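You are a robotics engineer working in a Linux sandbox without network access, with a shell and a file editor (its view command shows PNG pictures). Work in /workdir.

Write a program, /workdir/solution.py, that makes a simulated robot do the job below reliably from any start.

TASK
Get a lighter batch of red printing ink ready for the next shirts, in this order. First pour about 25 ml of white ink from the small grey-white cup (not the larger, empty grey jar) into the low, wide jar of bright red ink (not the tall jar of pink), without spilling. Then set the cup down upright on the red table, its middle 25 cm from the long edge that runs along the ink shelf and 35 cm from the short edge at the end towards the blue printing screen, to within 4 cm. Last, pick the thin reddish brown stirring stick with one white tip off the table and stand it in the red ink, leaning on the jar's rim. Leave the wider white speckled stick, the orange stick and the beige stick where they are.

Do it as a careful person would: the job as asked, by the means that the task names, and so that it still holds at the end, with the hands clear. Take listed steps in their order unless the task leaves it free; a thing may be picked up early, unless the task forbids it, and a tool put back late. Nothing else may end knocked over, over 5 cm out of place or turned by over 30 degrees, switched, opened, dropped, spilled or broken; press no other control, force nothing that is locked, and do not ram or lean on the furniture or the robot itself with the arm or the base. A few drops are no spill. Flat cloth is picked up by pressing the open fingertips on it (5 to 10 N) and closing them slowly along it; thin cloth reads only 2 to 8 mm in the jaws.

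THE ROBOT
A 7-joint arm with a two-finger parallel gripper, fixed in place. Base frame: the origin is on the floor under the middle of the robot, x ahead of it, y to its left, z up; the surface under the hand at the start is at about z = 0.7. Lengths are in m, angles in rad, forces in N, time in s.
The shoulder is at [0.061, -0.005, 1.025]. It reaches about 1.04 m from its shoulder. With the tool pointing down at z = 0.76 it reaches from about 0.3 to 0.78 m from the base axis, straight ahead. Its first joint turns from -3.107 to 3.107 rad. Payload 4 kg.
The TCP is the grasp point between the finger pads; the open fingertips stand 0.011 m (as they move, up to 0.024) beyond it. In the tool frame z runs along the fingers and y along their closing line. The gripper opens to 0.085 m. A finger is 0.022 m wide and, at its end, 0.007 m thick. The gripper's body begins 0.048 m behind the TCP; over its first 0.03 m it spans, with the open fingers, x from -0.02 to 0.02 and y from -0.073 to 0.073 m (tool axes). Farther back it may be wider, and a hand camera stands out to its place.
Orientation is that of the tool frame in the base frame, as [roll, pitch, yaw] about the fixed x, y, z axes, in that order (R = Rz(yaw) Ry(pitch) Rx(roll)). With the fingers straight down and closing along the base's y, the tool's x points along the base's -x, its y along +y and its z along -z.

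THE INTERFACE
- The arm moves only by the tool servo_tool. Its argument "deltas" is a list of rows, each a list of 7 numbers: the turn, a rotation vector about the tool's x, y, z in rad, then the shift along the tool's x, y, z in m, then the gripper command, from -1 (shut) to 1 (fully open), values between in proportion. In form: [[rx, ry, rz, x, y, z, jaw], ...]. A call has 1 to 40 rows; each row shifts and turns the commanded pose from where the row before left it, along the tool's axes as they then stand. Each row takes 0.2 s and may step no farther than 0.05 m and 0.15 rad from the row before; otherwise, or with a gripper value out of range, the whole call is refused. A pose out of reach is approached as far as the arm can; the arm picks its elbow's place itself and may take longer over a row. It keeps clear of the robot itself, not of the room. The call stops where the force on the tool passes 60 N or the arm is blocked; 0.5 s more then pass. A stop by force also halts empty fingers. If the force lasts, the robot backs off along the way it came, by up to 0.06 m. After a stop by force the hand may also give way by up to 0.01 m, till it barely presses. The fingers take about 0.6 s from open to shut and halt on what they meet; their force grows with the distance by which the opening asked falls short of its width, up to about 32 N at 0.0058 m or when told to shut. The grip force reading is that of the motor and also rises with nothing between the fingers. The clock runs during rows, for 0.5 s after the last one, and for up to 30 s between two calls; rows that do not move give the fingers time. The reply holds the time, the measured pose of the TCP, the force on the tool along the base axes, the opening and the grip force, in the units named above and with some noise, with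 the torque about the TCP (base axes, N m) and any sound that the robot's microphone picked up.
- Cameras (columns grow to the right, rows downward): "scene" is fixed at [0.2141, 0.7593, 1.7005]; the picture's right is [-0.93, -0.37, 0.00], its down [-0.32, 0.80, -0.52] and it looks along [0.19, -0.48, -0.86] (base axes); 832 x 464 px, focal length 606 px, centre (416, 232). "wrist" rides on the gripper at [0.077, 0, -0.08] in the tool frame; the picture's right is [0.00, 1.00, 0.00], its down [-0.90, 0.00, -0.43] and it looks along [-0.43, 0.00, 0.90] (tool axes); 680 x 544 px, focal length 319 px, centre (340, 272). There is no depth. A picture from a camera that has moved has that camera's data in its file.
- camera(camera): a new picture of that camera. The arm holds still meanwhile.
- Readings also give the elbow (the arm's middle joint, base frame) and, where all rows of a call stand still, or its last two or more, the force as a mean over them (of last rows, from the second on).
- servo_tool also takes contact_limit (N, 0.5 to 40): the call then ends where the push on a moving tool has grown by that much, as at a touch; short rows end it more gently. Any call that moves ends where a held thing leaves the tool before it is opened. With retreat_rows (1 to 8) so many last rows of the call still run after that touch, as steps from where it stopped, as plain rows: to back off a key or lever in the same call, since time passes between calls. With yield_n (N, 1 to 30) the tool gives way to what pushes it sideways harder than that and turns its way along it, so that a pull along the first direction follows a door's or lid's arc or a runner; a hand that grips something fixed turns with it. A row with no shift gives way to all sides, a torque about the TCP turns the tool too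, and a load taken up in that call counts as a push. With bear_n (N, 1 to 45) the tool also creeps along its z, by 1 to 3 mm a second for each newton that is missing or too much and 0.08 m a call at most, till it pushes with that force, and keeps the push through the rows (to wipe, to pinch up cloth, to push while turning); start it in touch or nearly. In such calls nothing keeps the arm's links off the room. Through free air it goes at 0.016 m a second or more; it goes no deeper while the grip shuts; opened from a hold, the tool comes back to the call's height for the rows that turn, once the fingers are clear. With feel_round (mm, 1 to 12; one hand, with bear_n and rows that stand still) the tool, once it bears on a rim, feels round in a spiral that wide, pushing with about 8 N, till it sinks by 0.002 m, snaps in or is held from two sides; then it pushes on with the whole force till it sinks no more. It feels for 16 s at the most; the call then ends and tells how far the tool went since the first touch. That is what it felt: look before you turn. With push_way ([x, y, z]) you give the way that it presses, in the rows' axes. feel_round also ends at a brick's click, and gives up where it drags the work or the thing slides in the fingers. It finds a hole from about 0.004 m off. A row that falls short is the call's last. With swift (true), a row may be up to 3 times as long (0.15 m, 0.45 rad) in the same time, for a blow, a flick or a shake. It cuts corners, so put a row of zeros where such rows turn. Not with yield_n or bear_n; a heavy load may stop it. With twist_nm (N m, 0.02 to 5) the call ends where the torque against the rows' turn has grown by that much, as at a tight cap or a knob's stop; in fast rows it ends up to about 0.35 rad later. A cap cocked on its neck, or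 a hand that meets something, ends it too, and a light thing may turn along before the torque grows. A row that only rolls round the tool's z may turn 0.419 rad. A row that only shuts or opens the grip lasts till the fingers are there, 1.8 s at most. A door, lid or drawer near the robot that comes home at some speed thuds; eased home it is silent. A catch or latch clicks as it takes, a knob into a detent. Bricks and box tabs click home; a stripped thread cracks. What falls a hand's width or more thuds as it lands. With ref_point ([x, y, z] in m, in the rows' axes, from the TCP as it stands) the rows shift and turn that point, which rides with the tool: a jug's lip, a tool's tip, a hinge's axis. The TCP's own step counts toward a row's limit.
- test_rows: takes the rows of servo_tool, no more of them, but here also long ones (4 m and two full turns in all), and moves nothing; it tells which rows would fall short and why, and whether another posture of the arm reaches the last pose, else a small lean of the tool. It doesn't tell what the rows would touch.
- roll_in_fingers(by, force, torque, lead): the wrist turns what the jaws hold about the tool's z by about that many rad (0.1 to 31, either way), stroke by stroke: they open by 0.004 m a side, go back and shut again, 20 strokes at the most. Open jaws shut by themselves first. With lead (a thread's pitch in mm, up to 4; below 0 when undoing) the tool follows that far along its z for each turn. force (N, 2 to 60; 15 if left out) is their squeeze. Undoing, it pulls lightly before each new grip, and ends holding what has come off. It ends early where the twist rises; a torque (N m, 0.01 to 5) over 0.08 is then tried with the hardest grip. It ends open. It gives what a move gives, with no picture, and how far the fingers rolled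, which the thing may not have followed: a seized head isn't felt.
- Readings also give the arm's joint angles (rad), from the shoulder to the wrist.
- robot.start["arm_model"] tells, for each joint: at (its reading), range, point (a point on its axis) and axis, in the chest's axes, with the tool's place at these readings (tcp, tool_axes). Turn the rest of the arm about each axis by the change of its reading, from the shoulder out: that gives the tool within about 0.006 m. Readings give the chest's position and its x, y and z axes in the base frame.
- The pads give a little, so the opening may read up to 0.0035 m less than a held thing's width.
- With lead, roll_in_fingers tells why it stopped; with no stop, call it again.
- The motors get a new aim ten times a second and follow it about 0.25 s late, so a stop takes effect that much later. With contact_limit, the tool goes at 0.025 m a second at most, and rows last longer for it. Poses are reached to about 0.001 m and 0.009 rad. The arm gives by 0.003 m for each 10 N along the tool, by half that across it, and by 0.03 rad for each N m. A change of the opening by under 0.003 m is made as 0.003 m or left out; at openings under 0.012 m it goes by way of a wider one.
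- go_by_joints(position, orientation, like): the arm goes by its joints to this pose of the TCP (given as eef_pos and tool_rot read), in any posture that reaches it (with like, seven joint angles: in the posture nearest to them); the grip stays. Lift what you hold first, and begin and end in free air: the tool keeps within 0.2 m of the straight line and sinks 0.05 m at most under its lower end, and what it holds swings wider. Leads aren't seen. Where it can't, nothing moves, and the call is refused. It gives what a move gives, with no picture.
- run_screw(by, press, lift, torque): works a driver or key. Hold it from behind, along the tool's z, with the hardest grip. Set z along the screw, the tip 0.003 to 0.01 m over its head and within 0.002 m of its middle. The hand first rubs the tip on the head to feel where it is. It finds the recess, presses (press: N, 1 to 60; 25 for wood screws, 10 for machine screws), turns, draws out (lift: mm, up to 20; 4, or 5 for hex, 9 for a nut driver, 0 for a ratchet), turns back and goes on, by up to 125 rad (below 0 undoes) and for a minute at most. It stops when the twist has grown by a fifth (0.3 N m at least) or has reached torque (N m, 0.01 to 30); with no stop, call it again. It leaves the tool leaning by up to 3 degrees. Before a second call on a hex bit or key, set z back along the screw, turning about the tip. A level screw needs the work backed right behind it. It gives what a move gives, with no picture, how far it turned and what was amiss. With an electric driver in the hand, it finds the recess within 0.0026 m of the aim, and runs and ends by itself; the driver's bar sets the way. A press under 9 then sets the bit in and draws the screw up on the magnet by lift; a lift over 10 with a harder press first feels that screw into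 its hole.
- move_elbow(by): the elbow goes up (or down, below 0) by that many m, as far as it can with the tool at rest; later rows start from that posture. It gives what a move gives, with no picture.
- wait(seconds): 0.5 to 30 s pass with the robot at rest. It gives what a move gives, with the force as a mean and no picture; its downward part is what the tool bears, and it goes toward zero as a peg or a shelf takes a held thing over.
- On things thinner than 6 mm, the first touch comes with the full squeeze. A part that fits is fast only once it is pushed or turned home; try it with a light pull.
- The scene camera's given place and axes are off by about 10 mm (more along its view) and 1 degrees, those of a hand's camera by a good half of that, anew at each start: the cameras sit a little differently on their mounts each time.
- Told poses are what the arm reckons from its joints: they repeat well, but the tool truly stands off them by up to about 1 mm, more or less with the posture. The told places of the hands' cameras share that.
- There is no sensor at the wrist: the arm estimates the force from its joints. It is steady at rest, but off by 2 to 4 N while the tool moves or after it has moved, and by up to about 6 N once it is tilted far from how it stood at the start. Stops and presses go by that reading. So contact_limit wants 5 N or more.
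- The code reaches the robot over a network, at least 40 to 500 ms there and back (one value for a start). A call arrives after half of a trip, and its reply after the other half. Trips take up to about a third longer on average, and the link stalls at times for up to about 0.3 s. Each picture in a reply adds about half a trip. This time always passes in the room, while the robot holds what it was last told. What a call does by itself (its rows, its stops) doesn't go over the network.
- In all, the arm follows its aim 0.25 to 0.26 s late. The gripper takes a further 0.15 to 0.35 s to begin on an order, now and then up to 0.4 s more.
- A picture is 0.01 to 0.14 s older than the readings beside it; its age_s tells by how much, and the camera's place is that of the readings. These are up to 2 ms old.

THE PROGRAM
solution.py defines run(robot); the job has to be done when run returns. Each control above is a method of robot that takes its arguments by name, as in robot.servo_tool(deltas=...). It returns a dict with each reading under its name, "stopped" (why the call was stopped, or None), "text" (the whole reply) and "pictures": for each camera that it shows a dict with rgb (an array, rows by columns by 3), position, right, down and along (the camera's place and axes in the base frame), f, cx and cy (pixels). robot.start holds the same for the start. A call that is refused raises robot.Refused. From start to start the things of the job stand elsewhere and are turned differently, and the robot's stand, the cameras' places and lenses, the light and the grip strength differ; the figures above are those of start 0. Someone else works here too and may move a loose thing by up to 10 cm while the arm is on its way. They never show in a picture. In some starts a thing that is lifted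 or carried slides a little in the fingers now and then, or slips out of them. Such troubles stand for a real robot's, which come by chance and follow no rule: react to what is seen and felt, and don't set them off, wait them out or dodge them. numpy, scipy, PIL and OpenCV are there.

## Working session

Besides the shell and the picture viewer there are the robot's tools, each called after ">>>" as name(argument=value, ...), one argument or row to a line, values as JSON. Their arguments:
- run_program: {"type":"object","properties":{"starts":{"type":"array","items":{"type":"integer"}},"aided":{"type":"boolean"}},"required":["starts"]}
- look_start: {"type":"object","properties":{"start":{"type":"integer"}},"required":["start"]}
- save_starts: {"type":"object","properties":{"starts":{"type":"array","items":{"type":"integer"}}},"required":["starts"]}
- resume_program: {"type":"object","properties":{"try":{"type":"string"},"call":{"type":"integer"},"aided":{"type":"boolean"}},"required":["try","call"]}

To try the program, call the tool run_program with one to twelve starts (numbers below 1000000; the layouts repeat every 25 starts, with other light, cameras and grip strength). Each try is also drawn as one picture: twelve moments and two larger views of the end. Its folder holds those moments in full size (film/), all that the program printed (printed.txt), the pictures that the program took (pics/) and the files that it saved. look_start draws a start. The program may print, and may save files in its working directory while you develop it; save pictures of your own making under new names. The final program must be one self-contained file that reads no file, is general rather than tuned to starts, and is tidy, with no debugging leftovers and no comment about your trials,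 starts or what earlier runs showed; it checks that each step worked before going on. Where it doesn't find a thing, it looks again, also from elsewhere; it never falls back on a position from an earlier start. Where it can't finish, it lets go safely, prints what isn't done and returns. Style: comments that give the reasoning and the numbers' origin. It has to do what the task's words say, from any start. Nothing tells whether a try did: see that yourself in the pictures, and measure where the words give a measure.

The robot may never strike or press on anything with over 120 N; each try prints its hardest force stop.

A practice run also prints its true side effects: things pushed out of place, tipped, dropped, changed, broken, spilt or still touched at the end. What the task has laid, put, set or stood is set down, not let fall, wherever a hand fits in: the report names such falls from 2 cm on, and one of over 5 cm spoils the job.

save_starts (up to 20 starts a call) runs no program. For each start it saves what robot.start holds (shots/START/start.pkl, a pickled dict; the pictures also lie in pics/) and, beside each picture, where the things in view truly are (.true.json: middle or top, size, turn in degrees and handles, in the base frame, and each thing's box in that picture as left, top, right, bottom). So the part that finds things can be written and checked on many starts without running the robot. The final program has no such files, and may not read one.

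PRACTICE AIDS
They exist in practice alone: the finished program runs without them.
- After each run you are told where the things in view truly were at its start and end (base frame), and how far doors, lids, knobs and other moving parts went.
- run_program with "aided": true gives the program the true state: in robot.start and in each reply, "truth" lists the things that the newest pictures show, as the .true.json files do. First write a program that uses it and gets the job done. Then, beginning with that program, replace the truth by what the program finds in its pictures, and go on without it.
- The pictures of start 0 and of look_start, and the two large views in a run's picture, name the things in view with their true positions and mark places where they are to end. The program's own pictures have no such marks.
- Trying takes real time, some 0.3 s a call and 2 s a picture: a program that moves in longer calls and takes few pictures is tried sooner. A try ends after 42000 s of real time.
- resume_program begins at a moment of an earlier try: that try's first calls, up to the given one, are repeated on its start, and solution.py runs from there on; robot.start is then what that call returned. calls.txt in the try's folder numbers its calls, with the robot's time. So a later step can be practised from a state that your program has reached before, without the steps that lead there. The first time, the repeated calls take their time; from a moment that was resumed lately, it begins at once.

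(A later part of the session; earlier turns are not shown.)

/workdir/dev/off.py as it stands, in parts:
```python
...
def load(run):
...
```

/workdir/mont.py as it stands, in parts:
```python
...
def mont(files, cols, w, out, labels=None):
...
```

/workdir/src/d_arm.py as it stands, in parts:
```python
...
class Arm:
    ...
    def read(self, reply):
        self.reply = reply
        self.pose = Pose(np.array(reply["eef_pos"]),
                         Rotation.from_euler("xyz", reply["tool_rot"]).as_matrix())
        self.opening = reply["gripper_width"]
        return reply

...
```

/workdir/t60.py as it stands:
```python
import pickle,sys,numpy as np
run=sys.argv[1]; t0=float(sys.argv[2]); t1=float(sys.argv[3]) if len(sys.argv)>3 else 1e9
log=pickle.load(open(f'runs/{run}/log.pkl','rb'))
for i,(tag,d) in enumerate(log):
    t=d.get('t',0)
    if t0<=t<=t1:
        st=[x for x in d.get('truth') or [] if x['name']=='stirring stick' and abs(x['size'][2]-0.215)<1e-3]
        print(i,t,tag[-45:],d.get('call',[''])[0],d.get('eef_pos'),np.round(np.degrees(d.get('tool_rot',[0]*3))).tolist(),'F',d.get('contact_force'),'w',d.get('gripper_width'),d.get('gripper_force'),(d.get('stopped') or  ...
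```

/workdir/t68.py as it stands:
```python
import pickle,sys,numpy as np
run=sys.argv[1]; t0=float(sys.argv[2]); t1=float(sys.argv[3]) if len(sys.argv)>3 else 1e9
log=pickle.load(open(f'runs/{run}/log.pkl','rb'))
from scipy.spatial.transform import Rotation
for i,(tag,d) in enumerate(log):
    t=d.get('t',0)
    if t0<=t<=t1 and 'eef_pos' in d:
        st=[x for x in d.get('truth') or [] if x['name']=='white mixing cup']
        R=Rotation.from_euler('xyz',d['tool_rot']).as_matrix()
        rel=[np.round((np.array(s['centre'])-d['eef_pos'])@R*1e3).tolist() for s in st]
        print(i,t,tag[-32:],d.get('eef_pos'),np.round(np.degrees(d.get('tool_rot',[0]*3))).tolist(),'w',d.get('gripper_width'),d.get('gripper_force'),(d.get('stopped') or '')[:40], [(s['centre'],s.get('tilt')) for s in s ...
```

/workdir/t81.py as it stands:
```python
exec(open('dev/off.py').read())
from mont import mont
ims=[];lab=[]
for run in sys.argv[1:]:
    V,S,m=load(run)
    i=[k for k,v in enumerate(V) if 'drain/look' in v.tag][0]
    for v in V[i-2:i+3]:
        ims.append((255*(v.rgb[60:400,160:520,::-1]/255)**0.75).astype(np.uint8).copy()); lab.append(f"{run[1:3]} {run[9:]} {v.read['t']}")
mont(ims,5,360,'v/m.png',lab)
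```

```bash
cd /workdir && head -c 29000 src/e_job.py
```

```text
# ---------------------------------------------------------------- the job

CLEAR_Z = TABLE_Z + 0.29       # 7 cm over the tallest things on the table
# Leaning by 40 degrees, the palm stays behind the cup, and the hand ends as far the other
# way when the cup is tipped. The pads sit just under the rim.
GRASP_LEAN = rad(40)
GRASP_DEPTH = 0.021
CARRY_HEIGHT = 0.11            # clears the red jar by 2.5 cm
SIDES = rad([0, -20, 20, -40, 40])
LIP_AHEAD = 0.01               # of the jar's middle; thick ink falls straight down or creeps back
LOOK_TILT = rad(55)            # bares the upper wall; 160 ml would just reach the lip
ROCK = rad(8)                  # a paste that has set starts again after about 5 degrees
LIP_GAP = 0.018                # between the tipped cup and the jar's rim
DRIP_TILT = rad(20)            # the foot's front edge is then the lowest point, well inside the rim
DRIP_TIME = 15.0

# What the hand may hold, as balls (x, y, z, radius) in its own frame. The cup's frame sits in
# the middle of its rim, the stick's under the end of its white tip, which may sag by 2 cm.
STICK = "stick"
BALLS = {CUP: np.array([(*(0.034 * heading(a) - depth * UP), 0.008)
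                        for a in rad(np.arange(0, 360, 30.0)) for depth in (0.007, 0.047, 0.087)]),
         STICK: np.array([(-s, 0, sag * (s / STICK_PIVOT - 1), 0.007)
                          for s in np.linspace(0.005, 0.21, 15) for sag in (0, 0.02)])}


class Job:
    def __init__(self, robot):
        self.robot = robot
        self.arm = Arm(robot)
        self.views = []            # pictures with an empty hand
        self.rims = {}             # vessel: the middle of its rim, as last seen standing
        self.stick = None          # its frame, as last seen lying
        self.stick_home = None     # the same, as first seen
        self.by_its_end = False    # whether the fingers have it where they need it for the jar
        self.stick_way = None      # the bearing of its foot, once it has been over the jar
        self.load = None           # CUP, STICK or None
        self.hold = None           # the tool's pose in the load's frame
        self.taken_from = None     # the load's frame when the fingers closed on it
        self.misses = []           # places where a close look did not show the vessel sought
        self.fill = None           # ml of white ink before the cup was first tipped
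        self.tipped = False
        self.poured = False
        self.steeper = {PASTE: 0, RUNNY: 0}        # added to the tilt after too little ran out

    # ------------------------------------------------------------ looking

    def look(self):
        view = self.arm.look()
        if self.load is CUP:
            rim, axes = self.load_pose()
            view.hide(rim + 1.08 * CUP.radius * heading(rad(np.arange(0, 360, 15.0))) @ axes.T)
        elif self.load is None:
            self.views.append(view)
        return view

    def look_from(self, poses):
        """A picture from the first of these high poses that the arm can get to."""
        self.arm.rise(CLEAR_Z)
        for pose in poses:
            if self.load and self.arm.reaches(self.route(pose)):
                self.travel(pose)
                return self.look()
            if not self.load and self.arm.jump(pose):
                return self.look()
        raise Retry("the arm cannot get to a place to look from")

    def look_towards(self, azimuth, lean=GRASP_LEAN):
        """A wide picture from half way out; a held cup stays upright. Far to the side the arm
        meets its own stand, so there the hand turns instead."""
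        return self.look_from([Pose(at_height(0.49 * heading(share * azimuth), TABLE_Z + 0.49),
                                    tool_axes(azimuth, lean)) for share in (1, 0.8, 0.6, 0.4)])

    def fan(self):
        """Three pictures that cover the table between them."""
        return [self.look_towards(self.towards_table + aside) for aside in rad([-35, 0, 35])]

    def look_at(self, target, swing=0.0, beyond=0.0, height=0.4):
        """A close picture with an empty hand, turned by `swing` from straight outward. The
        camera stands `beyond` the target, or as near to that as the arm reaches with ease."""
        outward, way = heading(bearing(target)), bearing(target) + swing
        camera = at_height(target, TABLE_Z + height) + beyond * heading(way)
        options = []
        for back in np.arange(-0.09, 0.16, 0.015):
            axes = tool_axes(way - swing * max(back, 0) / 0.3, CAMERA_LEAN + np.arctan2(back, 0.3))
            pose = Pose(camera - back * outward - axes @ CAMERA, axes)
            options.append((self.arm.stretch([pose]) + 0.1 * abs(back), back, pose))
        return self.look_from([pose for *_, pose in sorted(options)])

    def search(self, vessel, views):
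        """Take the vessel's place from pictures of the whole table. The true one scores over
        0.45, and other jars under it; a place that has let a close look down ranks lower."""
        found = [(score - 0.15 * sum(level_distance(place, miss) < 0.04 for miss in self.misses), *place)
                 for score, place in rim_candidates(views, vessel, self.table.middle, self.table.half,
                                                    self.table.axes) if score > 0.3]
        if found:
            self.rims[vessel] = np.array(max(found)[1:])
        return bool(found)

    def search_again(self, vessel):
        """The fixed camera adds the table's near edge, which the fingers hide from the hand's."""
        views = self.fan() + [View(self.robot.camera(camera="scene")["pictures"]["scene"], np.zeros(6))]
        if not self.search(vessel, views):
            raise Retry(f"the {vessel.name} does not stand anywhere in view")

    def see(self, vessel, view):
        """Take the vessel's place from this picture; how far it is from the last, None if unseen."""
        rim = find_rim(view, vessel, self.rims[vessel])
        if rim is None:
            return None
        moved = level_distance(rim.middle, self.rims[vessel])
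        self.rims[vessel] = rim.middle
        return moved

    def confirm(self, vessel, within):
        """Look from where the hand is whether the vessel still stands where the plan has it."""
        moved = self.see(vessel, self.look())
        if moved is None or moved > within:
            raise Retry(f"the {vessel.name} is not where it was")

    def confirm_jar(self):
        """The same with a full hand, which has to search by itself if the jar is out of sight."""
        moved = self.see(JAR, self.look())
        if moved is None:
            self.search_again(JAR)
        if moved is None or moved > 0.01:
            raise Retry("the red jar is not where it was")

    def locate(self, vessel):
        """A fresh fix on the vessel from above, with an empty hand; returns the picture."""
        for swing in rad([0, 40, -40]):
            view = self.look_at(self.rims[vessel], swing)
            if self.see(vessel, view) is not None:
                return view
            self.misses.append(self.rims[vessel])
            self.search_again(vessel)
        raise Retry(f"the {vessel.name}'s rim cannot be made out")

    def survey(self):
        start = self.robot.start["pictures"]
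        scene = View(start["scene"], np.zeros(6))
        self.views = self.views or [self.arm.view(start["wrist"])]
        try:
            self.towards_table = Table([scene, *self.views]).direction
        except Retry:
            self.towards_table = bearing(self.arm.pose.place)
        self.fan()
        self.table = Table(self.views)
        self.towards_table = bearing(self.table.middle)
        for vessel in (CUP, JAR):
            if not self.search(vessel, [scene, *self.views]):
                self.search_again(vessel)
        self.calibrate()
        self.find_spot()
        for swing in rad([-45, 45]):
            self.look_at(self.spot, swing, beyond=0.08)
        self.room = Room(self.table, self.views, [(rim, v.radius) for v, rim in self.rims.items()])

    def calibrate(self):
        """Solve for the hand camera's mounting error from views all round both vessels."""
        for vessel in (JAR, CUP):
            self.locate(vessel)
            for swing in rad([-60, 0, 60]):
                self.see(vessel, self.look_at(self.rims[vessel], swing, beyond=0.07))
        sightings = {vessel: list(filter(None, (find_rim(view, vessel, rim, 0.03) for view in self.views)))
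                     for vessel, rim in self.rims.items()}
        # Sightings from before a vessel was moved do not fit in; the worst go one by one.
        while min(map(len, sightings.values())) >= 3:
            mount, circles, misses = solve_mount(sightings)
            vessel = max(misses, key=lambda v: max(misses[v]))
            if max(misses[vessel]) < 0.0008:
                self.arm.mount[:] = mount
                self.rims = circles
                return
            del sightings[vessel][np.argmax(misses[vessel])]
        del self.views[1:]
        raise Retry("the views of the cup and the jar do not agree")

    def find_spot(self):
        """Where the cup is to stand. The shelf lies along the edge away from the robot."""
        table = self.table = Table(self.views)
        end = table.screen_end(self.views)
        for side in (1, -1, 0.7, -0.7):
            if not end:
                corner = table.point(side * (table.half[0] + 0.25), table.half[1])
                end = table.screen_end([self.look_towards(bearing(corner), rad(65))])
        if not end:
            raise Retry("the blue printing screen is not in view")
        for axis, side, aim in ((0, end, (end, 0)), (1, 1, (-0.3 * end, 1))):
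            if not table.settle_edge(self.views, axis, side):
                self.look_at(table.point(*table.half * aim), beyond=-0.2, height=0.5)
                if not table.settle_edge(self.views, axis, side):
                    raise Retry("the table's edges cannot be made out")
        self.spot = table.point(end * (table.half[0] + TABLE_HANDLE - FROM_SCREEN_EDGE),
                                table.half[1] - FROM_SHELF_EDGE)

    # ------------------------------------------------------------ planning

    def load_pose(self):
        axes = self.arm.pose.axes @ self.hold.axes.T
        return Pose(self.arm.pose.place - axes @ self.hold.place, axes)

    def carrying(self, place, axes):
        """The tool's pose that puts the load's frame here."""
        return Pose(place + axes @ self.hold.place, axes @ self.hold.axes)

    def clearance(self, poses, target=None):
        """The least gap between the hand or its load and the things around, along these poses.
        The load may come as near to `target` as it likes, and so may an empty hand."""
        parts = [(HAND, None if self.load else target)]
        if self.load:
            own = BALLS[self.load]
            parts.append((np.column_stack([(own[:, :3] - self.hold.place) @ self.hold.axes, own[:, 3]]), target))
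        path, gaps = poses[:1] + between(poses, 0.02, 0.15), []
        for balls, allowed in parts:
            points = np.array([pose.place + balls[:, :3] @ pose.axes.T for pose in path])
            gaps += [(self.room.gap(points) - balls[:, 3]).min()]
            gaps += [(vessel_gap(points, vessel, rim) - balls[:, 3]).min()
                     for vessel, rim in self.rims.items() if vessel not in (allowed, self.load)]
        return min(gaps)

    def route(self, goal):
        """Up, across at the lowest height that is clear, and down: what is carried low falls little."""
        for level in TABLE_Z + np.array([0, 0.19, 0.23, 0.27, 0.31, 0.36]):
            across = self.arm.sweep(raised(self.arm.pose, level), raised(goal, level))
            if self.clearance(across) > 0.015:
                break
        return across + [goal]

    def choose(self, options, what, target=None):
        """Of (cost, poses, label) options, the one with room to spare that the arm can follow.
        More than 3 cm of room gains nothing; costs are in the same measure."""
        ranked = []
        for cost, poses, label in options:
            stretch = self.arm.stretch(poses)
            room = self.clearance(poses, target) if stretch < 0.07 else -1
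            if room > 0:
                ranked.append((cost + stretch / 2 - min(room, 0.03), len(ranked), poses, label))
        for *_, poses, label in sorted(ranked)[:40]:
            if self.arm.reaches(self.route(poses[0]) + poses[1:]):
                return poses, label
        raise Retry(f"there is no room or no reach to {what}")

    @staticmethod
    def ways(place):
        """Bearings for the hand at this place, each with a small cost for being turned aside."""
        return [(0.006 * swing ** 2, bearing(place) + swing) for swing in rad(np.arange(-140, 141, 10.0))]

    def travel(self, goal):
        self.arm.move(self.route(goal))

    # ------------------------------------------------------------ holding and letting go

    def close_on(self, load, frame, opening):
        self.arm.grip(opening)
        self.load, self.hold, self.taken_from = load, relative(self.arm.pose, frame), frame

    def holds(self):
        """Whether the jaws squeeze something; empty ones shut to a reading of 0."""
        return self.load is not None and self.arm.opening > 0.0005 and self.arm.reply["gripper_force"] > 8

    def let_go(self):
        """Open, draw the fingers back along themselves, and go up."""
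        if self.load is CUP:
            self.rims[CUP] = at_height(self.load_pose().place, TABLE_Z + CUP.height)
        self.load = None
        self.arm.grip(min(self.arm.opening + 0.02, FULL_OPENING))
        if self.arm.pose.place[2] < CLEAR_Z - 0.05:
            back = shifted(self.arm.pose, -0.05 * self.arm.pose.axes[:, 2])
            self.arm.run_rows(self.arm.rows([back], 0.008, 0.1))
            self.arm.rise(CLEAR_Z)
        if self.arm.pose.place[2] < CLEAR_Z - 0.02:
            # A hand that leans far back runs into its wrist's stop, so it straightens as it goes on.
            upright = Pose(at_height(self.arm.pose.place, CLEAR_Z), tool_axes(way_of(self.arm.pose), 0))
            self.arm.run_rows(self.arm.rows([upright], 0.02, 0.1))
        self.arm.grip(FULL_OPENING)

    def put_back(self):
        """Set the load down where it was taken, or else where the hand is."""
        rest = shifted(self.carrying(*self.taken_from), -0.005 * UP)
        try:
            self.travel(shifted(rest, 0.035 * UP))
            self.arm.feel([rest], 6, 0.003)
        except Retry:
            down = Pose(at_height(self.arm.pose.place, rest.place[2]), self.arm.pose.axes)
            self.arm.run_rows(self.arm.rows([down], 0.005, 0.1), contact_limit=6)
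        self.let_go()

    def recover(self):
        """Get to where any step can start afresh: with the load held high, or the hand clear."""
        self.arm.wait(1)
        if self.holds():
            self.arm.rise(self.carrying(*self.taken_from).place[2] + CARRY_HEIGHT)
        else:
            self.let_go()

    # ------------------------------------------------------------ the cup

    @staticmethod
    def grasp_poses(rim, way):
        """Above, behind and at the grasp, and lifted. The way in is level, so that the cup's
        round wall meets the pads gently if it is off the middle."""
        grasp = Pose(rim - GRASP_DEPTH * UP, tool_axes(way, GRASP_LEAN))
        behind = shifted(grasp, -0.035 * heading(way))
        return [shifted(behind, CARRY_HEIGHT * UP), behind, grasp, shifted(grasp, CARRY_HEIGHT * UP)]

    def take_cup(self):
        self.locate(CUP)
        options = [(cost, self.grasp_poses(self.rims[CUP], way), way) for cost, way in self.ways(self.rims[CUP])]
        (above, behind, *_), way = self.choose(options, "take the cup", CUP)
        self.travel(above)
        self.confirm(CUP, 0.006)
        if self.arm.feel([behind]):
            raise Retry("the hand met something beside the cup")
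        self.confirm(CUP, 0.006)
        _, behind, grasp, lifted = self.grasp_poses(self.rims[CUP], way)
        if self.arm.feel([behind, grasp]):
            raise Retry("the fingers met the cup")
        self.close_on(CUP, Pose(self.rims[CUP], turn(way * UP)), 0)
        self.check_cup()
        self.arm.move([lifted], step=0.01)
        self.check_cup()

    def check_cup(self):
        """Measure how the upright cup sits in the fingers; returns its ml of ink, None if unclear."""
        if not self.holds():
            raise Retry("the cup is not in the fingers")
        cup, ml = seat_of_cup(self.arm.look(), self.load_pose(), ink_level)
        if cup is None:
            self.put_back()
            raise Retry("the cup does not sit in the fingers as it should")
        self.hold = relative(self.arm.pose, cup)
        if ml and not self.tipped:
            # A jolt leaves ink on the wall, which can only make the level look too high.
            self.fill = min(ml, self.fill or ml)
        return ml

    def cup_hangs_low(self):
        """A slide takes up to 7 mm of the grip at once, and the pads need about 5 mm."""
        return self.load is CUP and -self.hold.place[2] < 0.013

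    def pour_poses(self, way, side, tilts):
        """The cup tipped about its lip, which stays over the jar, as low as its wall or foot allows."""
        towards = heading(way + side)
        poses = []
        for tilt in tilts:
            tip = tipped(way + side, tilt)
            rise = max(0, min(CUP.height * np.cos(tilt), (JAR.radius + LIP_AHEAD) / np.tan(tilt + 1e-6)))
            lip = self.rims[JAR] + (rise + LIP_GAP) * UP + LIP_AHEAD * towards
            poses.append(self.carrying(lip - CUP.radius * tip @ towards, tip @ turn(way * UP)))
        return poses

    def before_jar(self, way):
        """From here the camera sees the whole jar over the upright cup."""
        place = at_height(self.rims[JAR] - 0.14 * heading(way), TABLE_Z + CUP.height + CARRY_HEIGHT)
        return self.carrying(place, turn(way * UP))

    def reach_jar(self):
        """Bring the cup in front of the jar. Returns the hand's bearing, and how far aside from
        it the cup is to tip: that keeps the wrist nearer to the robot if the jar stands far out."""
        options = [(cost + 0.01 * abs(side),
                    [self.before_jar(way)] + self.pour_poses(way, side, rad(np.arange(0, 91, 15.0))),
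                    (way, side))
                   for cost, way in self.ways(self.rims[JAR]) for side in SIDES]
        poses, plan = self.choose(options, "pour", JAR)
        self.travel(poses[0])
        self.check_cup()
        if self.cup_hangs_low():
            raise Retry("the cup has slid too far down in the fingers")
        self.confirm_jar()
        return plan

    def cup_tilt(self):
        return np.arccos(min(self.load_pose().axes[2, 2], 1))

    def tip(self, plan, *tilts):
        """Tip the cup to each of these tilts in turn, without a pause."""
        stops = [self.cup_tilt(), *tilts]
        path = [tilt for start, end in zip(stops, stops[1:])
                for tilt in np.linspace(start, end, int(abs(end - start) / 0.12) + 2)[1:]]
        self.arm.move(self.pour_poses(*plan, path), step=0.03, angle=0.14)

    def watch_tipped_cup(self):
        """Check on the jar, and on how the cup sits: its weight may swing it back between the
        pads. Returns the kind of ink, None if unclear."""
        view, reckoned = self.look(), self.load_pose()
        if not self.holds():
            raise Retry("the cup is not in the fingers")
        if jar_match(view, self.rims[JAR]) < 0.55:
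            raise Retry("the red jar is not where it was")
        # After one tipping the ink lies lower at the back, by about as much as the dose.
        level = self.fill - DOSE_ML * self.tipped
        cup, ink = seat_of_cup(view, reckoned, lambda *seen: ink_mark(*seen, level))
        if cup:
            # The marks on the wall are good to half a degree, so less than one is no swing.
            swung = cup.axes[:, 2] @ reckoned.axes[:, 2] < np.cos(rad(1))
            self.hold = relative(self.arm.pose, Pose(cup.place, cup.axes if swung else reckoned.axes))
        return ink

    def drain(self, plan, tilt):
        """Hold the cup at this tilt until it has given what it will; True if ink is in the jar.
        A paste that rests behind the lip sets, so the cup is rocked back a little after each look."""
        self.tip(plan, tilt - rad(1.5))
        began = self.arm.reply["t"]
        for _ in range(3):
            self.watch_tipped_cup()
            self.tip(plan, tilt - ROCK, tilt)
        self.arm.wait(max(began + DRAIN_TIME - self.arm.reply["t"], 0.5))
        # The dose spreads over a tenth of the mouth; a few drops cover under a fiftieth.
        arrived = white_share(self.look(), self.rims[JAR]) > 0.035
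        # What has run down the cup's outside is to drip into the jar, not on the table.
        self.tip(plan, DRIP_TILT)
        self.arm.wait(DRIP_TIME)
        return arrived

    def pour(self):
        """The tilt alone decides how much stays in the cup, so a second go does not double the dose."""
        if self.poured:
            return
        if self.cup_hangs_low():
            self.put_back()
        if self.load is not CUP:
            self.take_cup()
        plan = self.reach_jar()
        if not self.fill:
            raise Retry("the white ink's level cannot be made out")
        keep = self.fill - DOSE_ML
        try:
            self.tip(plan, LOOK_TILT)
            ink = self.watch_tipped_cup() or self.watch_tipped_cup() or PASTE
            if self.cup_hangs_low():
                raise Retry("the cup has slid too far down in the fingers")
            self.poured = self.drain(plan, ink.tilt + ink.per_ml * (110 - keep) + self.steeper[ink])
        finally:
            self.tipped = True
            self.tip(plan, 0)
        short = 0 if self.poured else DOSE_ML / 2
        if ink is RUNNY:
            # It lies level again at once, and can be measured to about 5 ml.
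            self.arm.wait(2)
            short = (self.check_cup() or keep + short) - keep
        self.poured = short < 8
        if not self.poured:
            self.steeper[ink] += ink.per_ml * (short - 3)
            raise Retry("too little ink has run out")

    def cup_down_poses(self, spot, way):
        standing = self.carrying(at_height(spot, TABLE_Z + CUP.height), turn(way * UP))
        return [shifted(standing, CARRY_HEIGHT * UP), standing, shifted(standing, -0.05 * standing.axes[:, 2])]

    def cup_stands_on_spot(self):
        self.locate(CUP)
        return level_distance(self.rims[CUP], self.spot) < 0.025

    def set_cup_down(self):
        if self.load is not CUP:
            if self.cup_stands_on_spot():
                return
            self.take_cup()
        # The spot is given to within 4 cm; a third of that may be spent on keeping clear.
        spots = [self.spot, *(self.spot + 0.013 * heading(rad(np.arange(0, 360, 60.0))))]
        options = [(cost + level_distance(spot, self.spot) / 2, self.cup_down_poses(spot, way), (spot, way))
                   for spot in spots for cost, way in self.ways(spot)]
        (above, standing, _), plan = self.choose(options, "set the cup down")
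        self.travel(above)
        self.check_cup()
        self.arm.move([shifted(self.cup_down_poses(*plan)[1], 0.02 * UP)], step=0.015)
        self.check_cup()
        standing = self.cup_down_poses(*plan)[1]
        if not self.arm.feel([shifted(standing, 0.01 * UP), shifted(standing, -0.012 * UP)], 6, 0.003):
            raise Retry("the table did not take the cup")
        self.let_go()
        if not self.cup_stands_on_spot():
            raise Retry("the cup does not stand on its spot")

    # ------------------------------------------------------------ the stick

    def search_stick(self, views):
        for view in reversed(views):
            stick = find_stick(view, self.table.middle, self.table.half, self.table.axes)
            if stick:
                return stick
        return None

    def locate_stick(self):
        near = self.stick or self.search_stick(self.views) or self.search_stick(self.fan())
        if near:
            self.stick = self.search_stick([self.look_at(near.place - 0.06 * near.axes[:, 0])])
        if not near or not self.stick:
            self.stick = self.search_stick(self.fan())
            raise Retry("the stick does not lie where it was looked for")

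    def take_stick(self):
        """By its brown end if there is room for the hand, or else wherever there is."""
        self.locate_stick()
        stick, way = self.stick, bearing(self.stick.axes[:, 0])
        self.stick_home = self.stick_home or stick
        grips = [(0, STICK_GRIP, way)] + [(0.05 + 0.1 * abs(grip - STICK_LENGTH / 2), grip, way + flip)
                                          for grip in np.arange(0.03, 0.19, 0.01) for flip in (0, np.pi)]
        options = [(cost, [Pose(stick.place - grip * heading(way) + height * UP, tool_axes(hand_way, 0))
                           for height in (0.15, 0.04, 0.02)], cost == 0)
                   for cost, grip, hand_way in grips]
        (above, ready, low), self.by_its_end = self.choose(options, "take the stick")
        self.arm.grip(0.03)
        self.travel(above)
        self.arm.move([ready], step=0.015)
        if self.by_its_end and not stick_lies_at(self.arm.look(), stick):
            raise Retry("the stick is not where it was")
        # The stick is only 4 mm thick, so the fingers close along the table's felt height.
        if not self.arm.feel([shifted(low, -0.01 * UP)], 7, 0.003):
            raise Retry("the fingers did not reach the table")
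        self.close_on(STICK, stick, 0)
        if abs(self.arm.opening - STICK_WIDTH) > 0.004:
            self.let_go()
        else:
            self.arm.move([above], step=0.01)
        if not self.holds():
            raise Retry("the stick is not in the fingers")

    def lay_stick_clear(self):
        """Lay it where it first lay. Crosswise to the arm, it suits the hand either way round."""
        middle = self.stick_home.place - STICK_LENGTH / 2 * self.stick_home.axes[:, 0]
        frames = [Pose(middle + STICK_LENGTH / 2 * heading(way), turn(way * UP))
                  for way in bearing(middle) + rad([-90, 90])]
        self.stick = self.taken_from = min(frames, key=lambda frame: level_distance(frame.place, self.rims[JAR]))
        self.put_back()

    def check_stick(self):
        """Measure how the stick sits in the fingers. The pads hold only its 4 mm of edge, so a
        stick that has sagged and then meets the jar's floor too early may spring out of them."""
        if not self.holds():
            raise Retry("the stick is not in the fingers")
        frame = self.load_pose()
        swing = turn(stick_sag(self.arm.look().seen_from(frame)) * frame.axes[:, 1])
        reach = STICK_PIVOT * frame.axes[:, 0]
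        self.hold = relative(self.arm.pose, Pose(frame.place - reach + swing @ reach, swing @ frame.axes))

    def stick_poses(self, way, roll):
        """Level over the jar, where the camera sees it; sloping as it is to rest, with the tip over
        the mouth; sunk to 5 mm over the jar's floor and rim; the hand drawn back."""
        def pose(forward, up, slope):
            axes = tipped(way, slope) @ turn(way * UP) @ turn([roll, 0, 0])
            return self.carrying(self.rims[JAR] + forward * heading(way) + up * UP, axes)

        rest = pose(STICK_FOOT, JAR_FLOOR - JAR.height + 0.005, STICK_SLOPE)
        return [pose(0.11, 0.07, 0), pose(STICK_FOOT, 0.03, STICK_SLOPE), rest,
                shifted(rest, -0.05 * rest.axes[:, 2])]

    def stick_leans(self):
        return self.stick_way is not None and stick_leans_in(self.locate(JAR), self.rims[JAR], self.stick_way)

    def stand_stick(self):
        if self.load is not STICK:
            if self.stick_leans():
                return
            self.take_stick()
        if not self.by_its_end:
            self.lay_stick_clear()
            raise Retry("the stick had to be laid in the open first")
        options = [(0.2 * cost + 0.02 * abs(roll), self.stick_poses(way, roll), (way, roll))
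                   for cost, way in self.ways(self.rims[JAR]) for roll in rad([0, -20, 20, -35, 35])]
        poses, plan = self.choose(options, "stand the stick in the jar", JAR)
        self.travel(poses[0])
        self.confirm_jar()
        self.check_stick()
        self.stick_way = plan[0]
        self.arm.move([self.stick_poses(*plan)[1]])
        self.check_stick()
        rest = self.stick_poses(*plan)[2]
        self.arm.move([shifted(rest, 0.025 * UP)], step=0.01)
        self.arm.feel([rest], 7, 0.003)
        self.let_go()
        if not self.stick_leans():
            raise Retry("the stick is not seen leaning in the jar")

    # -------------------------------------------------------
```

```bash
cd /workdir && tail -n 48 src/e_job.py; cat dev/wrap.py; cat dev/off.py; cat dev/ed.py; cat dev/mont.py; cat dev/t60.py dev/t68.py dev/t81.py; ls runs/027_start127 runs/027_start127/pics | head -150
```

```text
            if self.stick_leans():
                return
            self.take_stick()
        if not self.by_its_end:
            self.lay_stick_clear()
            raise Retry("the stick had to be laid in the open first")
        options = [(0.2 * cost + 0.02 * abs(roll), self.stick_poses(way, roll), (way, roll))
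                   for cost, way in self.ways(self.rims[JAR]) for roll in rad([0, -20, 20, -35, 35])]
        poses, plan = self.choose(options, "stand the stick in the jar", JAR)
        self.travel(poses[0])
        self.confirm_jar()
        self.check_stick()
        self.stick_way = plan[0]
        self.arm.move([self.stick_poses(*plan)[1]])
        self.check_stick()
        rest = self.stick_poses(*plan)[2]
        self.arm.move([shifted(rest, 0.025 * UP)], step=0.01)
        self.arm.feel([rest], 7, 0.003)
        self.let_go()
        if not self.stick_leans():
            raise Retry("the stick is not seen leaning in the jar")

    # ------------------------------------------------------------ all of it

    def attempt(self, step):
        """Run a step until it works. Each step starts from what the hand holds and sees."""
        for _ in range(8):
            try:
                return step()
            except Retry as trouble:
                reason = str(trouble)
                print(f"Setback: {reason}.")
                self.recover()
        raise GiveUp(reason)


def run(robot):
    job = Job(robot)
    steps = [(job.survey, "finding the things"), (job.pour, "pouring the white ink"),
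             (job.set_cup_down, "setting the cup down"), (job.stand_stick, "standing the stick in the ink")]
    try:
        while steps:
            job.attempt(steps[0][0])
            del steps[0]
    except (GiveUp, Retry, robot.Refused) as trouble:
        print(f"Stopped: {trouble}. Not done: {', '.join(name for _, name in steps)}.")
        if job.load:
            job.put_back()


# ================= development only
import pickle, time, traceback, sys
TRACE = open('trace.txt', 'w')
class Rec:
    def __init__(s, robot):
        s._r = robot; s.start = robot.start; s.Refused = robot.Refused; s.log = [('start', robot.start)]; s.t = 0
    def __getattr__(s, name):
        f = getattr(s._r, name)
        def call(**kw):
            st = [x.name for x in traceback.extract_stack()[:-1] if x.name not in ('call', 'run', 'do', '<module>', 'wrapped', 'run_rows')]
            tag = '/'.join(st[-4:])
            try: d = f(**kw)
            except s._r.Refused as e:
                print('REFUSED', name, tag, str(e)[:200], file=TRACE); raise
            s.t = d.get('t', s.t)
            if name == 'test_rows':
                if 'every row' not in d['text']: print('  test_rows:', d['text'][:160].replace('\n', ' '), file=TRACE)
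            else:
                d = dict(d); d['call'] = (name, kw); s.log.append((tag, d))
            if d.get('stopped'): print(f'[{s.t}] stop in {tag}:', d['stopped'][:60], d.get('eef_pos'), file=TRACE)
            if 'sound' in d.get('text', '').lower(): print(f'[{s.t}] SOUND', tag, [l for l in d['text'].split('\n') if 'sound' in l.lower()])
            return d
        return call
def trace(cls, name, show):
    f = getattr(cls, name)
    def wrapped(self, *a, **k):
        t0 = time.process_time(); r = f(self, *a, **k)
        try: print(f'[{self.robot.t}] {name}:', show(self, r, *a, **k), file=TRACE, flush=True)
        except Exception as e: print('trace failed', name, repr(e))
        return r
    setattr(cls, name, wrapped)
mm = lambda v: np.round(np.array(v, float) * 1e3, 1).tolist()
def true_of(job, name):
    for _, d in reversed(job.robot.log):
        for t in d.get('truth') or []:
            if t['name'] == name and not (name == 'stirring stick' and abs(t['size'][2] - 0.215) > 0.001): return t
TN = {CUP: 'white mixing cup', JAR: 'red ink jar'}
def err(job, v):
    t = true_of(job, TN[v]); return mm(job.rims[v] - [*t['centre'][:2], 0.7 + v.height]) if t else mm(job.rims[v])
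trace(Job, 'calibrate', lambda j, r: ('mount', mm(j.arm.mount[:3]), np.round(np.degrees(j.arm.mount[3:]), 2).tolist(), err(j, CUP), err(j, JAR)))
def spot_show(j, r):
    tb = true_of(j, 'folding table')
    if not tb: return mm(j.spot)
    y = rad(tb['yaw']); o = j.spot - tb['top']
    return 'uv', mm([o @ heading(y), o @ heading(y + np.pi / 2)]), 'half', mm(j.table.half)
trace(Job, 'find_spot', spot_show)
trace(Job, 'see', lambda j, r, v, view: (v.name, None if r is None else mm(r), err(j, v)))
trace(Job, 'search', lambda j, r, v, views: (v.name, r, err(j, v) if r else None))
def choose_show(j, r, options, what, but=None):
    lab = r[1]; lab = lab if isinstance(lab, tuple) else (lab,)
    az = bearing(r[0][1].place)
    return what, [round(np.degrees(l)) if np.ndim(l) == 0 else mm(l - j.spot) for l in lab if l is not None], 'az', round(np.degrees(az)), 'room', mm(j.clearance(r[0], but)), 'stretch', mm(j.arm.stretch(r[0]))
trace(Job, 'choose', choose_show)
def cup_show(j, r):
    p = j.load_pose(); t = true_of(j, TN[CUP])
    return 'hold', mm(j.hold.place), 'ml', r and round(float(r), 1), 'w', j.arm.opening, j.arm.reply['gripper_force'], t and (mm(p.place - 0.047 * p.axes[:, 2] - t['centre']), t['tilt'])
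trace(Job, 'check_cup', cup_show)
def stick_show(j, r, *a):
    t = true_of(j, 'stirring stick')
    return r and (mm(r.place - 0.1075 * r.axes[:, 0] - (t['centre'] if t else 0)), round(float(np.degrees(bearing(r.axes[:, 0]))), 1), t and t['yaw'])
trace(Job, 'search_stick', stick_show)
def kind(ink): return 'paste' if ink is PASTE else 'runny' if ink is RUNNY else None
trace(Job, 'watch_tipped_cup', lambda j, r: (kind(r), 'tilt', round(float(np.degrees(j.cup_tilt())), 2), 'true', (true_of(j, TN[CUP]) or {}).get('tilt'), mm(j.hold.place), j.arm.opening))
trace(Job, 'drain', lambda j, r, plan, tilt: (r, 'aim', round(float(np.degrees(tilt)), 2), 'fill', round(float(j.fill), 1)))
_white, _match = white_share, jar_match
def white_share(*a):
    r = _white(*a); print('   white', round(r * 100), end='', file=TRACE); return r
def jar_match(*a):
    r = _match(*a); print('   match', round(r, 2), end='', file=TRACE); return r
_run = run
def run(robot):
    rec = Rec(robot)
    try: _run(rec)
    except Exception: traceback.print_exc(file=sys.stdout)
    finally:
        print('end at', rec.t, 'calls', len(rec.log), 'low elbow', min(d['elbow'][2] for _, d in rec.log if 'elbow' in d)); pickle.dump(rec.log, open('log.pkl', 'wb'))
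def sag_show(j, r):
    p = j.load_pose(); t = true_of(j, 'stirring stick')
    return 'sag', round(float(np.degrees(np.arcsin(np.clip(-j.hold.axes[0, 2], -1, 1)))), 1), 'tilt', round(float(np.degrees(np.arccos(-p.axes[2, 0]))), 1), t and (t['tilt'], mm(p.place - 0.1075 * p.axes[:, 0] + 0.002 * p.axes[:, 2] - t['centre']))
trace(Job, 'check_stick', sag_show)
trace(Job, 'stick_leans', lambda j, r: r)
import pickle,sys,time,glob,os
exec(''.join(open(f).read() for f in sorted(glob.glob('/workdir/src/*.py'))),globals())
def load(run):
    L=pickle.load(open(f'/workdir/runs/{run}/log.pkl','rb')); m=np.zeros(6); V=[]; S=[]; last=None
    for t,d in L:
        if 'eef_pos' in d: last=d
        for c,p in d.get('pictures',{}).items():
            v=View(p,m if c=='wrist' else np.zeros(6)); v.tag=t; v.read=last; v.truth=d.get('truth')
            if c=='wrist':
                R=Rotation.from_euler('xyz',last['tool_rot']).as_matrix(); p0=np.array(last['eef_pos']); v.tool=Pose(p0,R)
                hide_hand(v,p0,R,last['gripper_width'])
                V.append(v)
            else: S.append(v)
    return V,S,m
def first_truth(V,S):
    T={}
    for v in S+V:
        for t in v.truth or []: T.setdefault((t['name'],tuple(t.get('size',(0,0,0)))),t)
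    D={k[0]:t for k,t in T.items() if k[0]!='stirring stick' or k[1][2]==0.215}
    tb=D['folding table']; y=rad(tb['yaw']); O=np.array(tb['top']); A=np.array([heading(y),heading(y+np.pi/2),UP])
    return T,D,O,A
def calib(V,D,m):
    sight={ves:[r for r in [find_rim(v,ves,at_height(D[n]['centre'],0.7+ves.height),0.03) for v in V[1:10]] if r] for ves,n in ((CUP,'white mixing cup'),(JAR,'red ink jar'))}
    m[:],c,ms=solve_mount(sight); return c
def cached(r):
    out=[]
    for d in pickle.load(open(f'/workdir/v/c_{r}.pkl','rb')):
        v=View(dict(rgb=d['rgb'],position=d['place'],right=d['axes'][:,0],down=d['axes'][:,1],along=d['axes'][:,2],f=d['f'],cx=d['mid'][0]+.5,cy=d['mid'][1]+.5),d['mount'])
        v.tool=Pose(*d['tool']); v.tag=d['tag']; v.true=d['true']; v.i=d['i']; v.t=d['t']; v.w=d['w']; hide_hand(v,*v.tool,d['w']); out.append(v)
    return out
def sub(p,a,b,n=1):
    s=open(p).read(); assert s.count(a)>=1,(p,a); open(p,'w').write(s.replace(a,b) if n==0 else s.replace(a,b,n))
def cut(p,a,b,new):
    s=open(p).read(); i=s.index(a); j=s.index(b,i) if b else len(s); open(p,'w').write(s[:i]+new+s[j:])
A_,B_,C_,D_,E_=['/workdir/src/'+n for n in ('a_head.py','b_view.py','c_sense.py','d_arm.py','e_job.py')]
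runs/027_start127:
calls.txt
film
film.png
log.pkl
pics
printed.txt
solution.py
trace.txt

runs/027_start127/pics:
000_scene.json
000_scene.png
000_wrist.json
000_wrist.png
004_wrist.json
004_wrist.png
006_wrist.json
006_wrist.png
009_wrist.json
009_wrist.png
011_wrist.json
011_wrist.png
014_wrist.json
014_wrist.png
016_wrist.json
016_wrist.png
019_wrist.json
019_wrist.png
022_wrist.json
022_wrist.png
024_wrist.json
024_wrist.png
027_wrist.json
027_wrist.png
030_wrist.json
030_wrist.png
033_wrist.json
033_wrist.png
036_wrist.json
036_wrist.png
039_wrist.json
039_wrist.png
042_wrist.json
042_wrist.png
045_wrist.json
045_wrist.png
050_wrist.json
050_wrist.png
052_wrist.json
052_wrist.png
056_wrist.json
056_wrist.png
057_wrist.json
057_wrist.png
059_wrist.json
059_wrist.png
061_wrist.json
061_wrist.png
064_wrist.json
064_wrist.png
066_wrist.json
066_wrist.png
070_wrist.json
070_wrist.png
074_wrist.json
074_wrist.png
078_wrist.json
078_wrist.png
081_wrist.json
081_wrist.png
082_scene.json
082_scene.png
084_scene.json
084_scene.png
092_scene.json
092_scene.png
095_wrist.json
095_wrist.png
097_wrist.json
097_wrist.png
118_wrist.json
118_wrist.png
120_wrist.json
120_wrist.png
123_wrist.json
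123_wrist.png
125_wrist.json
125_wrist.png
133_wrist.json
133_wrist.png
135_wrist.json
135_wrist.png
137_wrist.json
137_wrist.png
139_wrist.json
139_wrist.png
147_wrist.json
147_wrist.png
149_wrist.json
149_wrist.png
152_wrist.json
152_wrist.png
154_wrist.json
154_wrist.png
162_wrist.json
162_wrist.png
164_wrist.json
164_wrist.png
166_wrist.json
166_wrist.png
168_wrist.json
168_wrist.png
176_wrist.json
176_wrist.png
178_wrist.json
178_wrist.png
180_wrist.json
180_wrist.png
183_wrist.json
183_wrist.png
190_wrist.json
190_wrist.png
193_wrist.json
193_wrist.png
195_wrist.json
195_wrist.png
197_wrist.json
197_wrist.png
205_wrist.json
205_wrist.png
207_wrist.json
207_wrist.png
209_wrist.json
209_wrist.png
211_wrist.json
211_wrist.pngcat: dev/mont.py: No such file or directory
cat: dev/t60.py: No such file or directory
cat: dev/t68.py: No such file or directory
cat: dev/t81.py: No such file or directory
```

```bash
cd /workdir && ls; ls dev; cat mont.py t60.py t68.py t81.py 2>/dev/null; tail -n 40 runs/027_start127/trace.txt; cat runs/027_start127/printed.txt
```

```text
__pycache__
both.sh
dev
e1.py
mk.sh
mont.py
pics
runs
shots
show.py
solution.py
src
start0
t1.py
t10.py
t11.py
t12.py
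t13.py
t14.py
t15.py
t16.py
t17.py
t18.py
t19.py
t2.py
t20.py
t21.py
t22.py
t23.py
t24.py
t25.py
t26.py
t27.py
t28.py
t29.py
t3.py
t30.py
t31.py
t32.py
t33.py
t34.py
t35.py
t36.py
t37.py
t38.py
t39.py
t4.py
t40.py
t41.py
t42.py
t43.py
t44.py
t45.py
t46.py
t47.py
t48.py
t49.py
t5.py
t50.py
t51.py
t52.py
t53.py
t54.py
t55.py
t56.py
t57.py
t58.py
t59.py
t6.py
t60.py
t61.py
t62.py
t63.py
t64.py
t65.py
t66.py
t67.py
t68.py
t69.py
t7.py
t70.py
t71.py
t72.py
t73.py
t74.py
t75.py
t76.py
t77.py
t78.py
t79.py
t8.py
t80.py
t81.py
t82.py
t83.py
t84.py
t9.py
tr.py
v
axis.py
base.py
cache.py
cuplevel.py
e1.py
e10.py
e11.py
e12.py
e13.py
e2.py
e3.py
e4.py
e5.py
e6.py
e7.py
e8.py
e9.py
ed.py
off.py
old_c_sense.txt
old_e_job.txt
src_before_pour
vis0.py
wrap.py
x_cal.py
x_cycle.py
x_dose.py
x_drip.py
x_flow.py
x_scale.py
x_slide.py
x_survey.py
x_tilt.py
x_watch.py
x_weigh.py
y_a.py
import sys, cv2, numpy as np, json
def mont(files, cols, w, out, labels=None):
    ims=[]
    for i,f in enumerate(files):
        im=cv2.imread(f) if isinstance(f,str) else f
        s=w/im.shape[1]
        im=cv2.resize(im,None,fx=s,fy=s,interpolation=cv2.INTER_AREA if s<1 else cv2.INTER_CUBIC)
        cv2.putText(im,str(labels[i]) if labels is not None else str(i),(5,22),0,0.7,(0,255,255),2)
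        ims.append(im)
    h=max(i.shape[0] for i in ims)
    ims=[np.pad(i,((0,h-i.shape[0]),(0,w-i.shape[1]),(0,0))) for i in ims]
    while len(ims)%cols: ims.append(np.zeros_like(ims[0]))
    cv2.imwrite(out,np.vstack([np.hstack(ims[i:i+cols]) for i in range(0,len(ims),cols)]))
import pickle,sys,numpy as np
run=sys.argv[1]; t0=float(sys.argv[2]); t1=float(sys.argv[3]) if len(sys.argv)>3 else 1e9
log=pickle.load(open(f'runs/{run}/log.pkl','rb'))
for i,(tag,d) in enumerate(log):
    t=d.get('t',0)
    if t0<=t<=t1:
        st=[x for x in d.get('truth') or [] if x['name']=='stirring stick' and abs(x['size'][2]-0.215)<1e-3]
        print(i,t,tag[-45:],d.get('call',[''])[0],d.get('eef_pos'),np.round(np.degrees(d.get('tool_rot',[0]*3))).tolist(),'F',d.get('contact_force'),'w',d.get('gripper_width'),d.get('gripper_force'),(d.get('stopped') or '')[:40], [(s['centre'],s.get('tilt'),s['yaw']) for s in st], 'PIC' if d.get('pictures') else '')
import pickle,sys,numpy as np
run=sys.argv[1]; t0=float(sys.argv[2]); t1=float(sys.argv[3]) if len(sys.argv)>3 else 1e9
log=pickle.load(open(f'runs/{run}/log.pkl','rb'))
from scipy.spatial.transform import Rotation
for i,(tag,d) in enumerate(log):
    t=d.get('t',0)
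    if t0<=t<=t1 and 'eef_pos' in d:
        st=[x for x in d.get('truth') or [] if x['name']=='white mixing cup']
        R=Rotation.from_euler('xyz',d['tool_rot']).as_matrix()
        rel=[np.round((np.array(s['centre'])-d['eef_pos'])@R*1e3).tolist() for s in st]
        print(i,t,tag[-32:],d.get('eef_pos'),np.round(np.degrees(d.get('tool_rot',[0]*3))).tolist(),'w',d.get('gripper_width'),d.get('gripper_force'),(d.get('stopped') or '')[:40], [(s['centre'],s.get('tilt')) for s in st],rel)
exec(open('dev/off.py').read())
from mont import mont
ims=[];lab=[]
for run in sys.argv[1:]:
    V,S,m=load(run)
    i=[k for k,v in enumerate(V) if 'drain/look' in v.tag][0]
    for v in V[i-2:i+3]:
        ims.append((255*(v.rgb[60:400,160:520,::-1]/255)**0.75).astype(np.uint8).copy()); lab.append(f"{run[1:3]} {run[9:]} {v.read['t']}")
mont(ims,5,360,'v/m.png',lab)
   white 9[122.7] drain: (np.True_, 'aim', 81.84, 'fill', 113.3)
[122.7] reseat_tipped_cup: ('runny', 'tilt', 20.16, 'true', 20, [0.1, -0.5, -22.8], 0.0778)
[124.1] choose: ('set the cup down', [[0.0, 0.0, 0.0], 32], 'az', 22, 'room', 26.2, 'stretch', 0.0)
[127.2] check_cup: ('hold', [1.1, -1.6, -19.2], 'ml', None, 'w', 0.0778, 26.7, ([-1.1, 1.9, 0.5], 2))
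[130.0] check_cup: ('hold', [1.2, -1.4, -19.2], 'ml', None, 'w', 0.0778, 26.6, ([-1.0, 1.9, 1.0], 2))
[133.1] stop in attempt/set_cup_down/feel/feel: stopped in row 10: the force on the tool changed by as much  [0.7663, 0.3115, 0.7757]
[151.3] see: ('cup', 2.0, [1.4, 1.4, 0.0])
[151.3] stick_leans: False
[151.3] search_stick: ([1.3, 1.1, -2.0], 45.4, -45.0)
[154.5] search_stick: ([1.6, 1.0, -2.0], 45.1, -45.0)
forced [np.float64(0.052), np.float64(0.054), np.float64(0.052)]
[154.5] choose: ('take the stick', [0], 'az', 7, 'room', 95.9, 'stretch', 0.0)
[164.7] stop in stand_stick/take_stick/feel/feel: stopped in row 9: the force on the tool changed by as much a [0.6655, 0.0858, 0.7233]
[169.7] stop in attempt/stand_stick/take_stick/move: stopped in row 12: the held thing left the tool; the command [0.6665, 0.0868, 0.833]
[179.9] stick_leans: False
[183.0] search_stick: None
[190.9] search_stick: None
[196.5] stick_leans: False
[196.5] search_stick: ([5.6, -4.0, -5.0], 45.1, -130.0)
[201.3] search_stick: None
[209.0] search_stick: ([1.9, 1.2, -5.0], 44.2, -130.0)
[214.7] stick_leans: False
[219.0] search_stick: None
[226.9] search_stick: None
[232.5] stick_leans: False
[232.5] search_stick: ([1.9, 1.2, -5.0], 44.2, -130.0)
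[237.5] search_stick: None
[245.3] search_stick: None
[251.0] stick_leans: False
[251.0] search_stick: ([1.9, 1.2, -5.0], 44.2, -130.0)
[256.6] search_stick: None
[264.3] search_stick: None
[269.9] stick_leans: False
[269.9] search_stick: ([1.9, 1.2, -5.0], 44.2, -130.0)
[275.7] search_stick: None
[283.4] search_stick: None
[289.1] stick_leans: False
[289.1] search_stick: ([1.9, 1.2, -5.0], 44.2, -130.0)
[295.1] search_stick: None
[302.8] search_stick: None
Setback: the arm did not get there (stopped in row 12: the held thing left the tool; the commanded pose is now the measured one).
Setback: the stick does not lie where it was looked for.
Setback: the stick does not lie where it was looked for.
Setback: the stick does not lie where it was looked for.
Setback: the stick does not lie where it was looked for.
Setback: the stick does not lie where it was looked for.
Setback: the stick does not lie where it was looked for.
Setback: the stick does not lie where it was looked for.
Stopped: the stick does not lie where it was looked for. Not done: standing the stick in the ink.
end at 308.4 calls 181 low elbow 1.0711
```

```bash
cd /workdir && cat > t85.py <<'EOF'
exec(open('dev/off.py').read())
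from mont import mont
run=sys.argv[1]; t0=float(sys.argv[2]); t1=float(sys.argv[3]); key=sys.argv[4] if len(sys.argv)>4 else ''
V,S,m=load(run)
ims=[];lab=[]
for v in V:
    if t0<=v.read['t']<=t1 and key in v.tag:
        ims.append(v.rgb[...,::-1].astype(np.uint8).copy()); lab.append(f"{v.read['t']} {v.tag[-25:]}")
        print(lab[-1],[t for t in v.truth or [] if t['name']=='stirring stick' and abs(t['size'][2]-0.215)<1e-3])
mont(ims[:6],3,640,'v/m.png',lab)
EOF
python3 t85.py 027_start127 150 203 'locate_stick/look_at'; tail -n 32 runs/027_start130/trace.txt; cat runs/027_start130/printed.txt
```

```text
REFUSED go_by_joints fan/look_towards/look_from/jump it found no way there; nothing moved
[304.8] search_stick: None
[315.0] see: ('red jar', 0.4, [2.6, 0.9, 2.3])
[315.0] stick_leans: False
[315.0] search_stick: ([143.1, -291.9, -2.0], 46.3, 29.0)
[318.9] search_stick: None
REFUSED go_by_joints fan/look_towards/look_from/jump it found no way there; nothing moved
[328.2] search_stick: None
[338.5] see: ('red jar', 0.4, [2.2, 0.8, 2.3])
[338.5] stick_leans: False
[338.5] search_stick: ([143.1, -291.9, -2.0], 46.3, 29.0)
[342.7] search_stick: None
REFUSED go_by_joints fan/look_towards/look_from/jump it found no way there; nothing moved
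[352.2] search_stick: None
[362.4] see: ('red jar', 0.1, [2.2, 0.9, 2.3])
[362.4] stick_leans: False
[362.4] search_stick: ([143.1, -291.9, -2.0], 46.3, 29.0)
[367.1] search_stick: None
REFUSED go_by_joints fan/look_towards/look_from/jump it found no way there; nothing moved
[376.2] search_stick: None
[386.5] see: ('red jar', 0.1, [2.3, 1.0, 2.3])
[386.5] stick_leans: False
[386.5] search_stick: ([143.1, -291.9, -2.0], 46.3, 29.0)
[391.5] search_stick: None
REFUSED go_by_joints fan/look_towards/look_from/jump it found no way there; nothing moved
[401.6] search_stick: None
[412.6] see: ('red jar', 0.1, [2.3, 0.8, 2.3])
[412.6] stick_leans: False
[412.6] search_stick: ([143.1, -291.9, -2.0], 46.3, 29.0)
[417.9] search_stick: None
REFUSED go_by_joints fan/look_towards/look_from/jump it found no way there; nothing moved
[427.1] search_stick: None
Setback: the arm did not get there (stopped in row 8: the held thing left the tool; the commanded pose is now the measured one).
Setback: the stick is not in the fingers.
Setback: the arm did not get there (stopped in row 9: the held thing left the tool; the commanded pose is now the measured one).
Setback: the stick does not lie where it was looked for.
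Setback: the stick does not lie where it was looked for.
Setback: the stick does not lie where it was looked for.
Setback: the stick does not lie where it was looked for.
Setback: the stick does not lie where it was looked for.
Setback: the stick does not lie where it was looked for.
Stopped: the stick does not lie where it was looked for. Not done: standing the stick in the ink.
end at 433.9 calls 225 low elbow 1.1619Traceback (most recent call last):
  File "/workdir/t85.py", line 10, in <module>
    mont(ims[:6],3,640,'v/m.png',lab)
    ~~~~^^^^^^^^^^^^^^^^^^^^^^^^^^^^^
  File "/workdir/mont.py", line 10, in mont
    h=max(i.shape[0] for i in ims)
ValueError: max() iterable argument is empty
```

```bash
cd /workdir && python3 t85.py 027_start127 150 203 'look_at' | cut -c1-330
```

```text
151.3 ok_at/look_from/look/look [{'name': 'stirring stick', 'centre': [0.652, 0.073, 0.702], 'size': [0.011, 0.004, 0.215], 'yaw': -45.0, 'tilt': 90, 'foot_top_z': [0.7, 0.704]}]
154.5 ok_at/look_from/look/look [{'name': 'stirring stick', 'centre': [0.652, 0.073, 0.702], 'size': [0.011, 0.004, 0.215], 'yaw': -45.0, 'tilt': 90, 'foot_top_z': [0.7, 0.704]}]
183.0 ok_at/look_from/look/look [{'name': 'stirring stick', 'centre': [0.648, 0.078, 0.705], 'size': [0.011, 0.004, 0.215], 'yaw': -130.0, 'tilt': 90, 'foot_top_z': [0.7, 0.711]}]
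201.3 ok_at/look_from/look/look [{'name': 'stirring stick', 'centre': [0.648, 0.078, 0.705], 'size': [0.011, 0.004, 0.215], 'yaw': -130.0, 'tilt': 90, 'foot_top_z': [0.7, 0.711]}]
```

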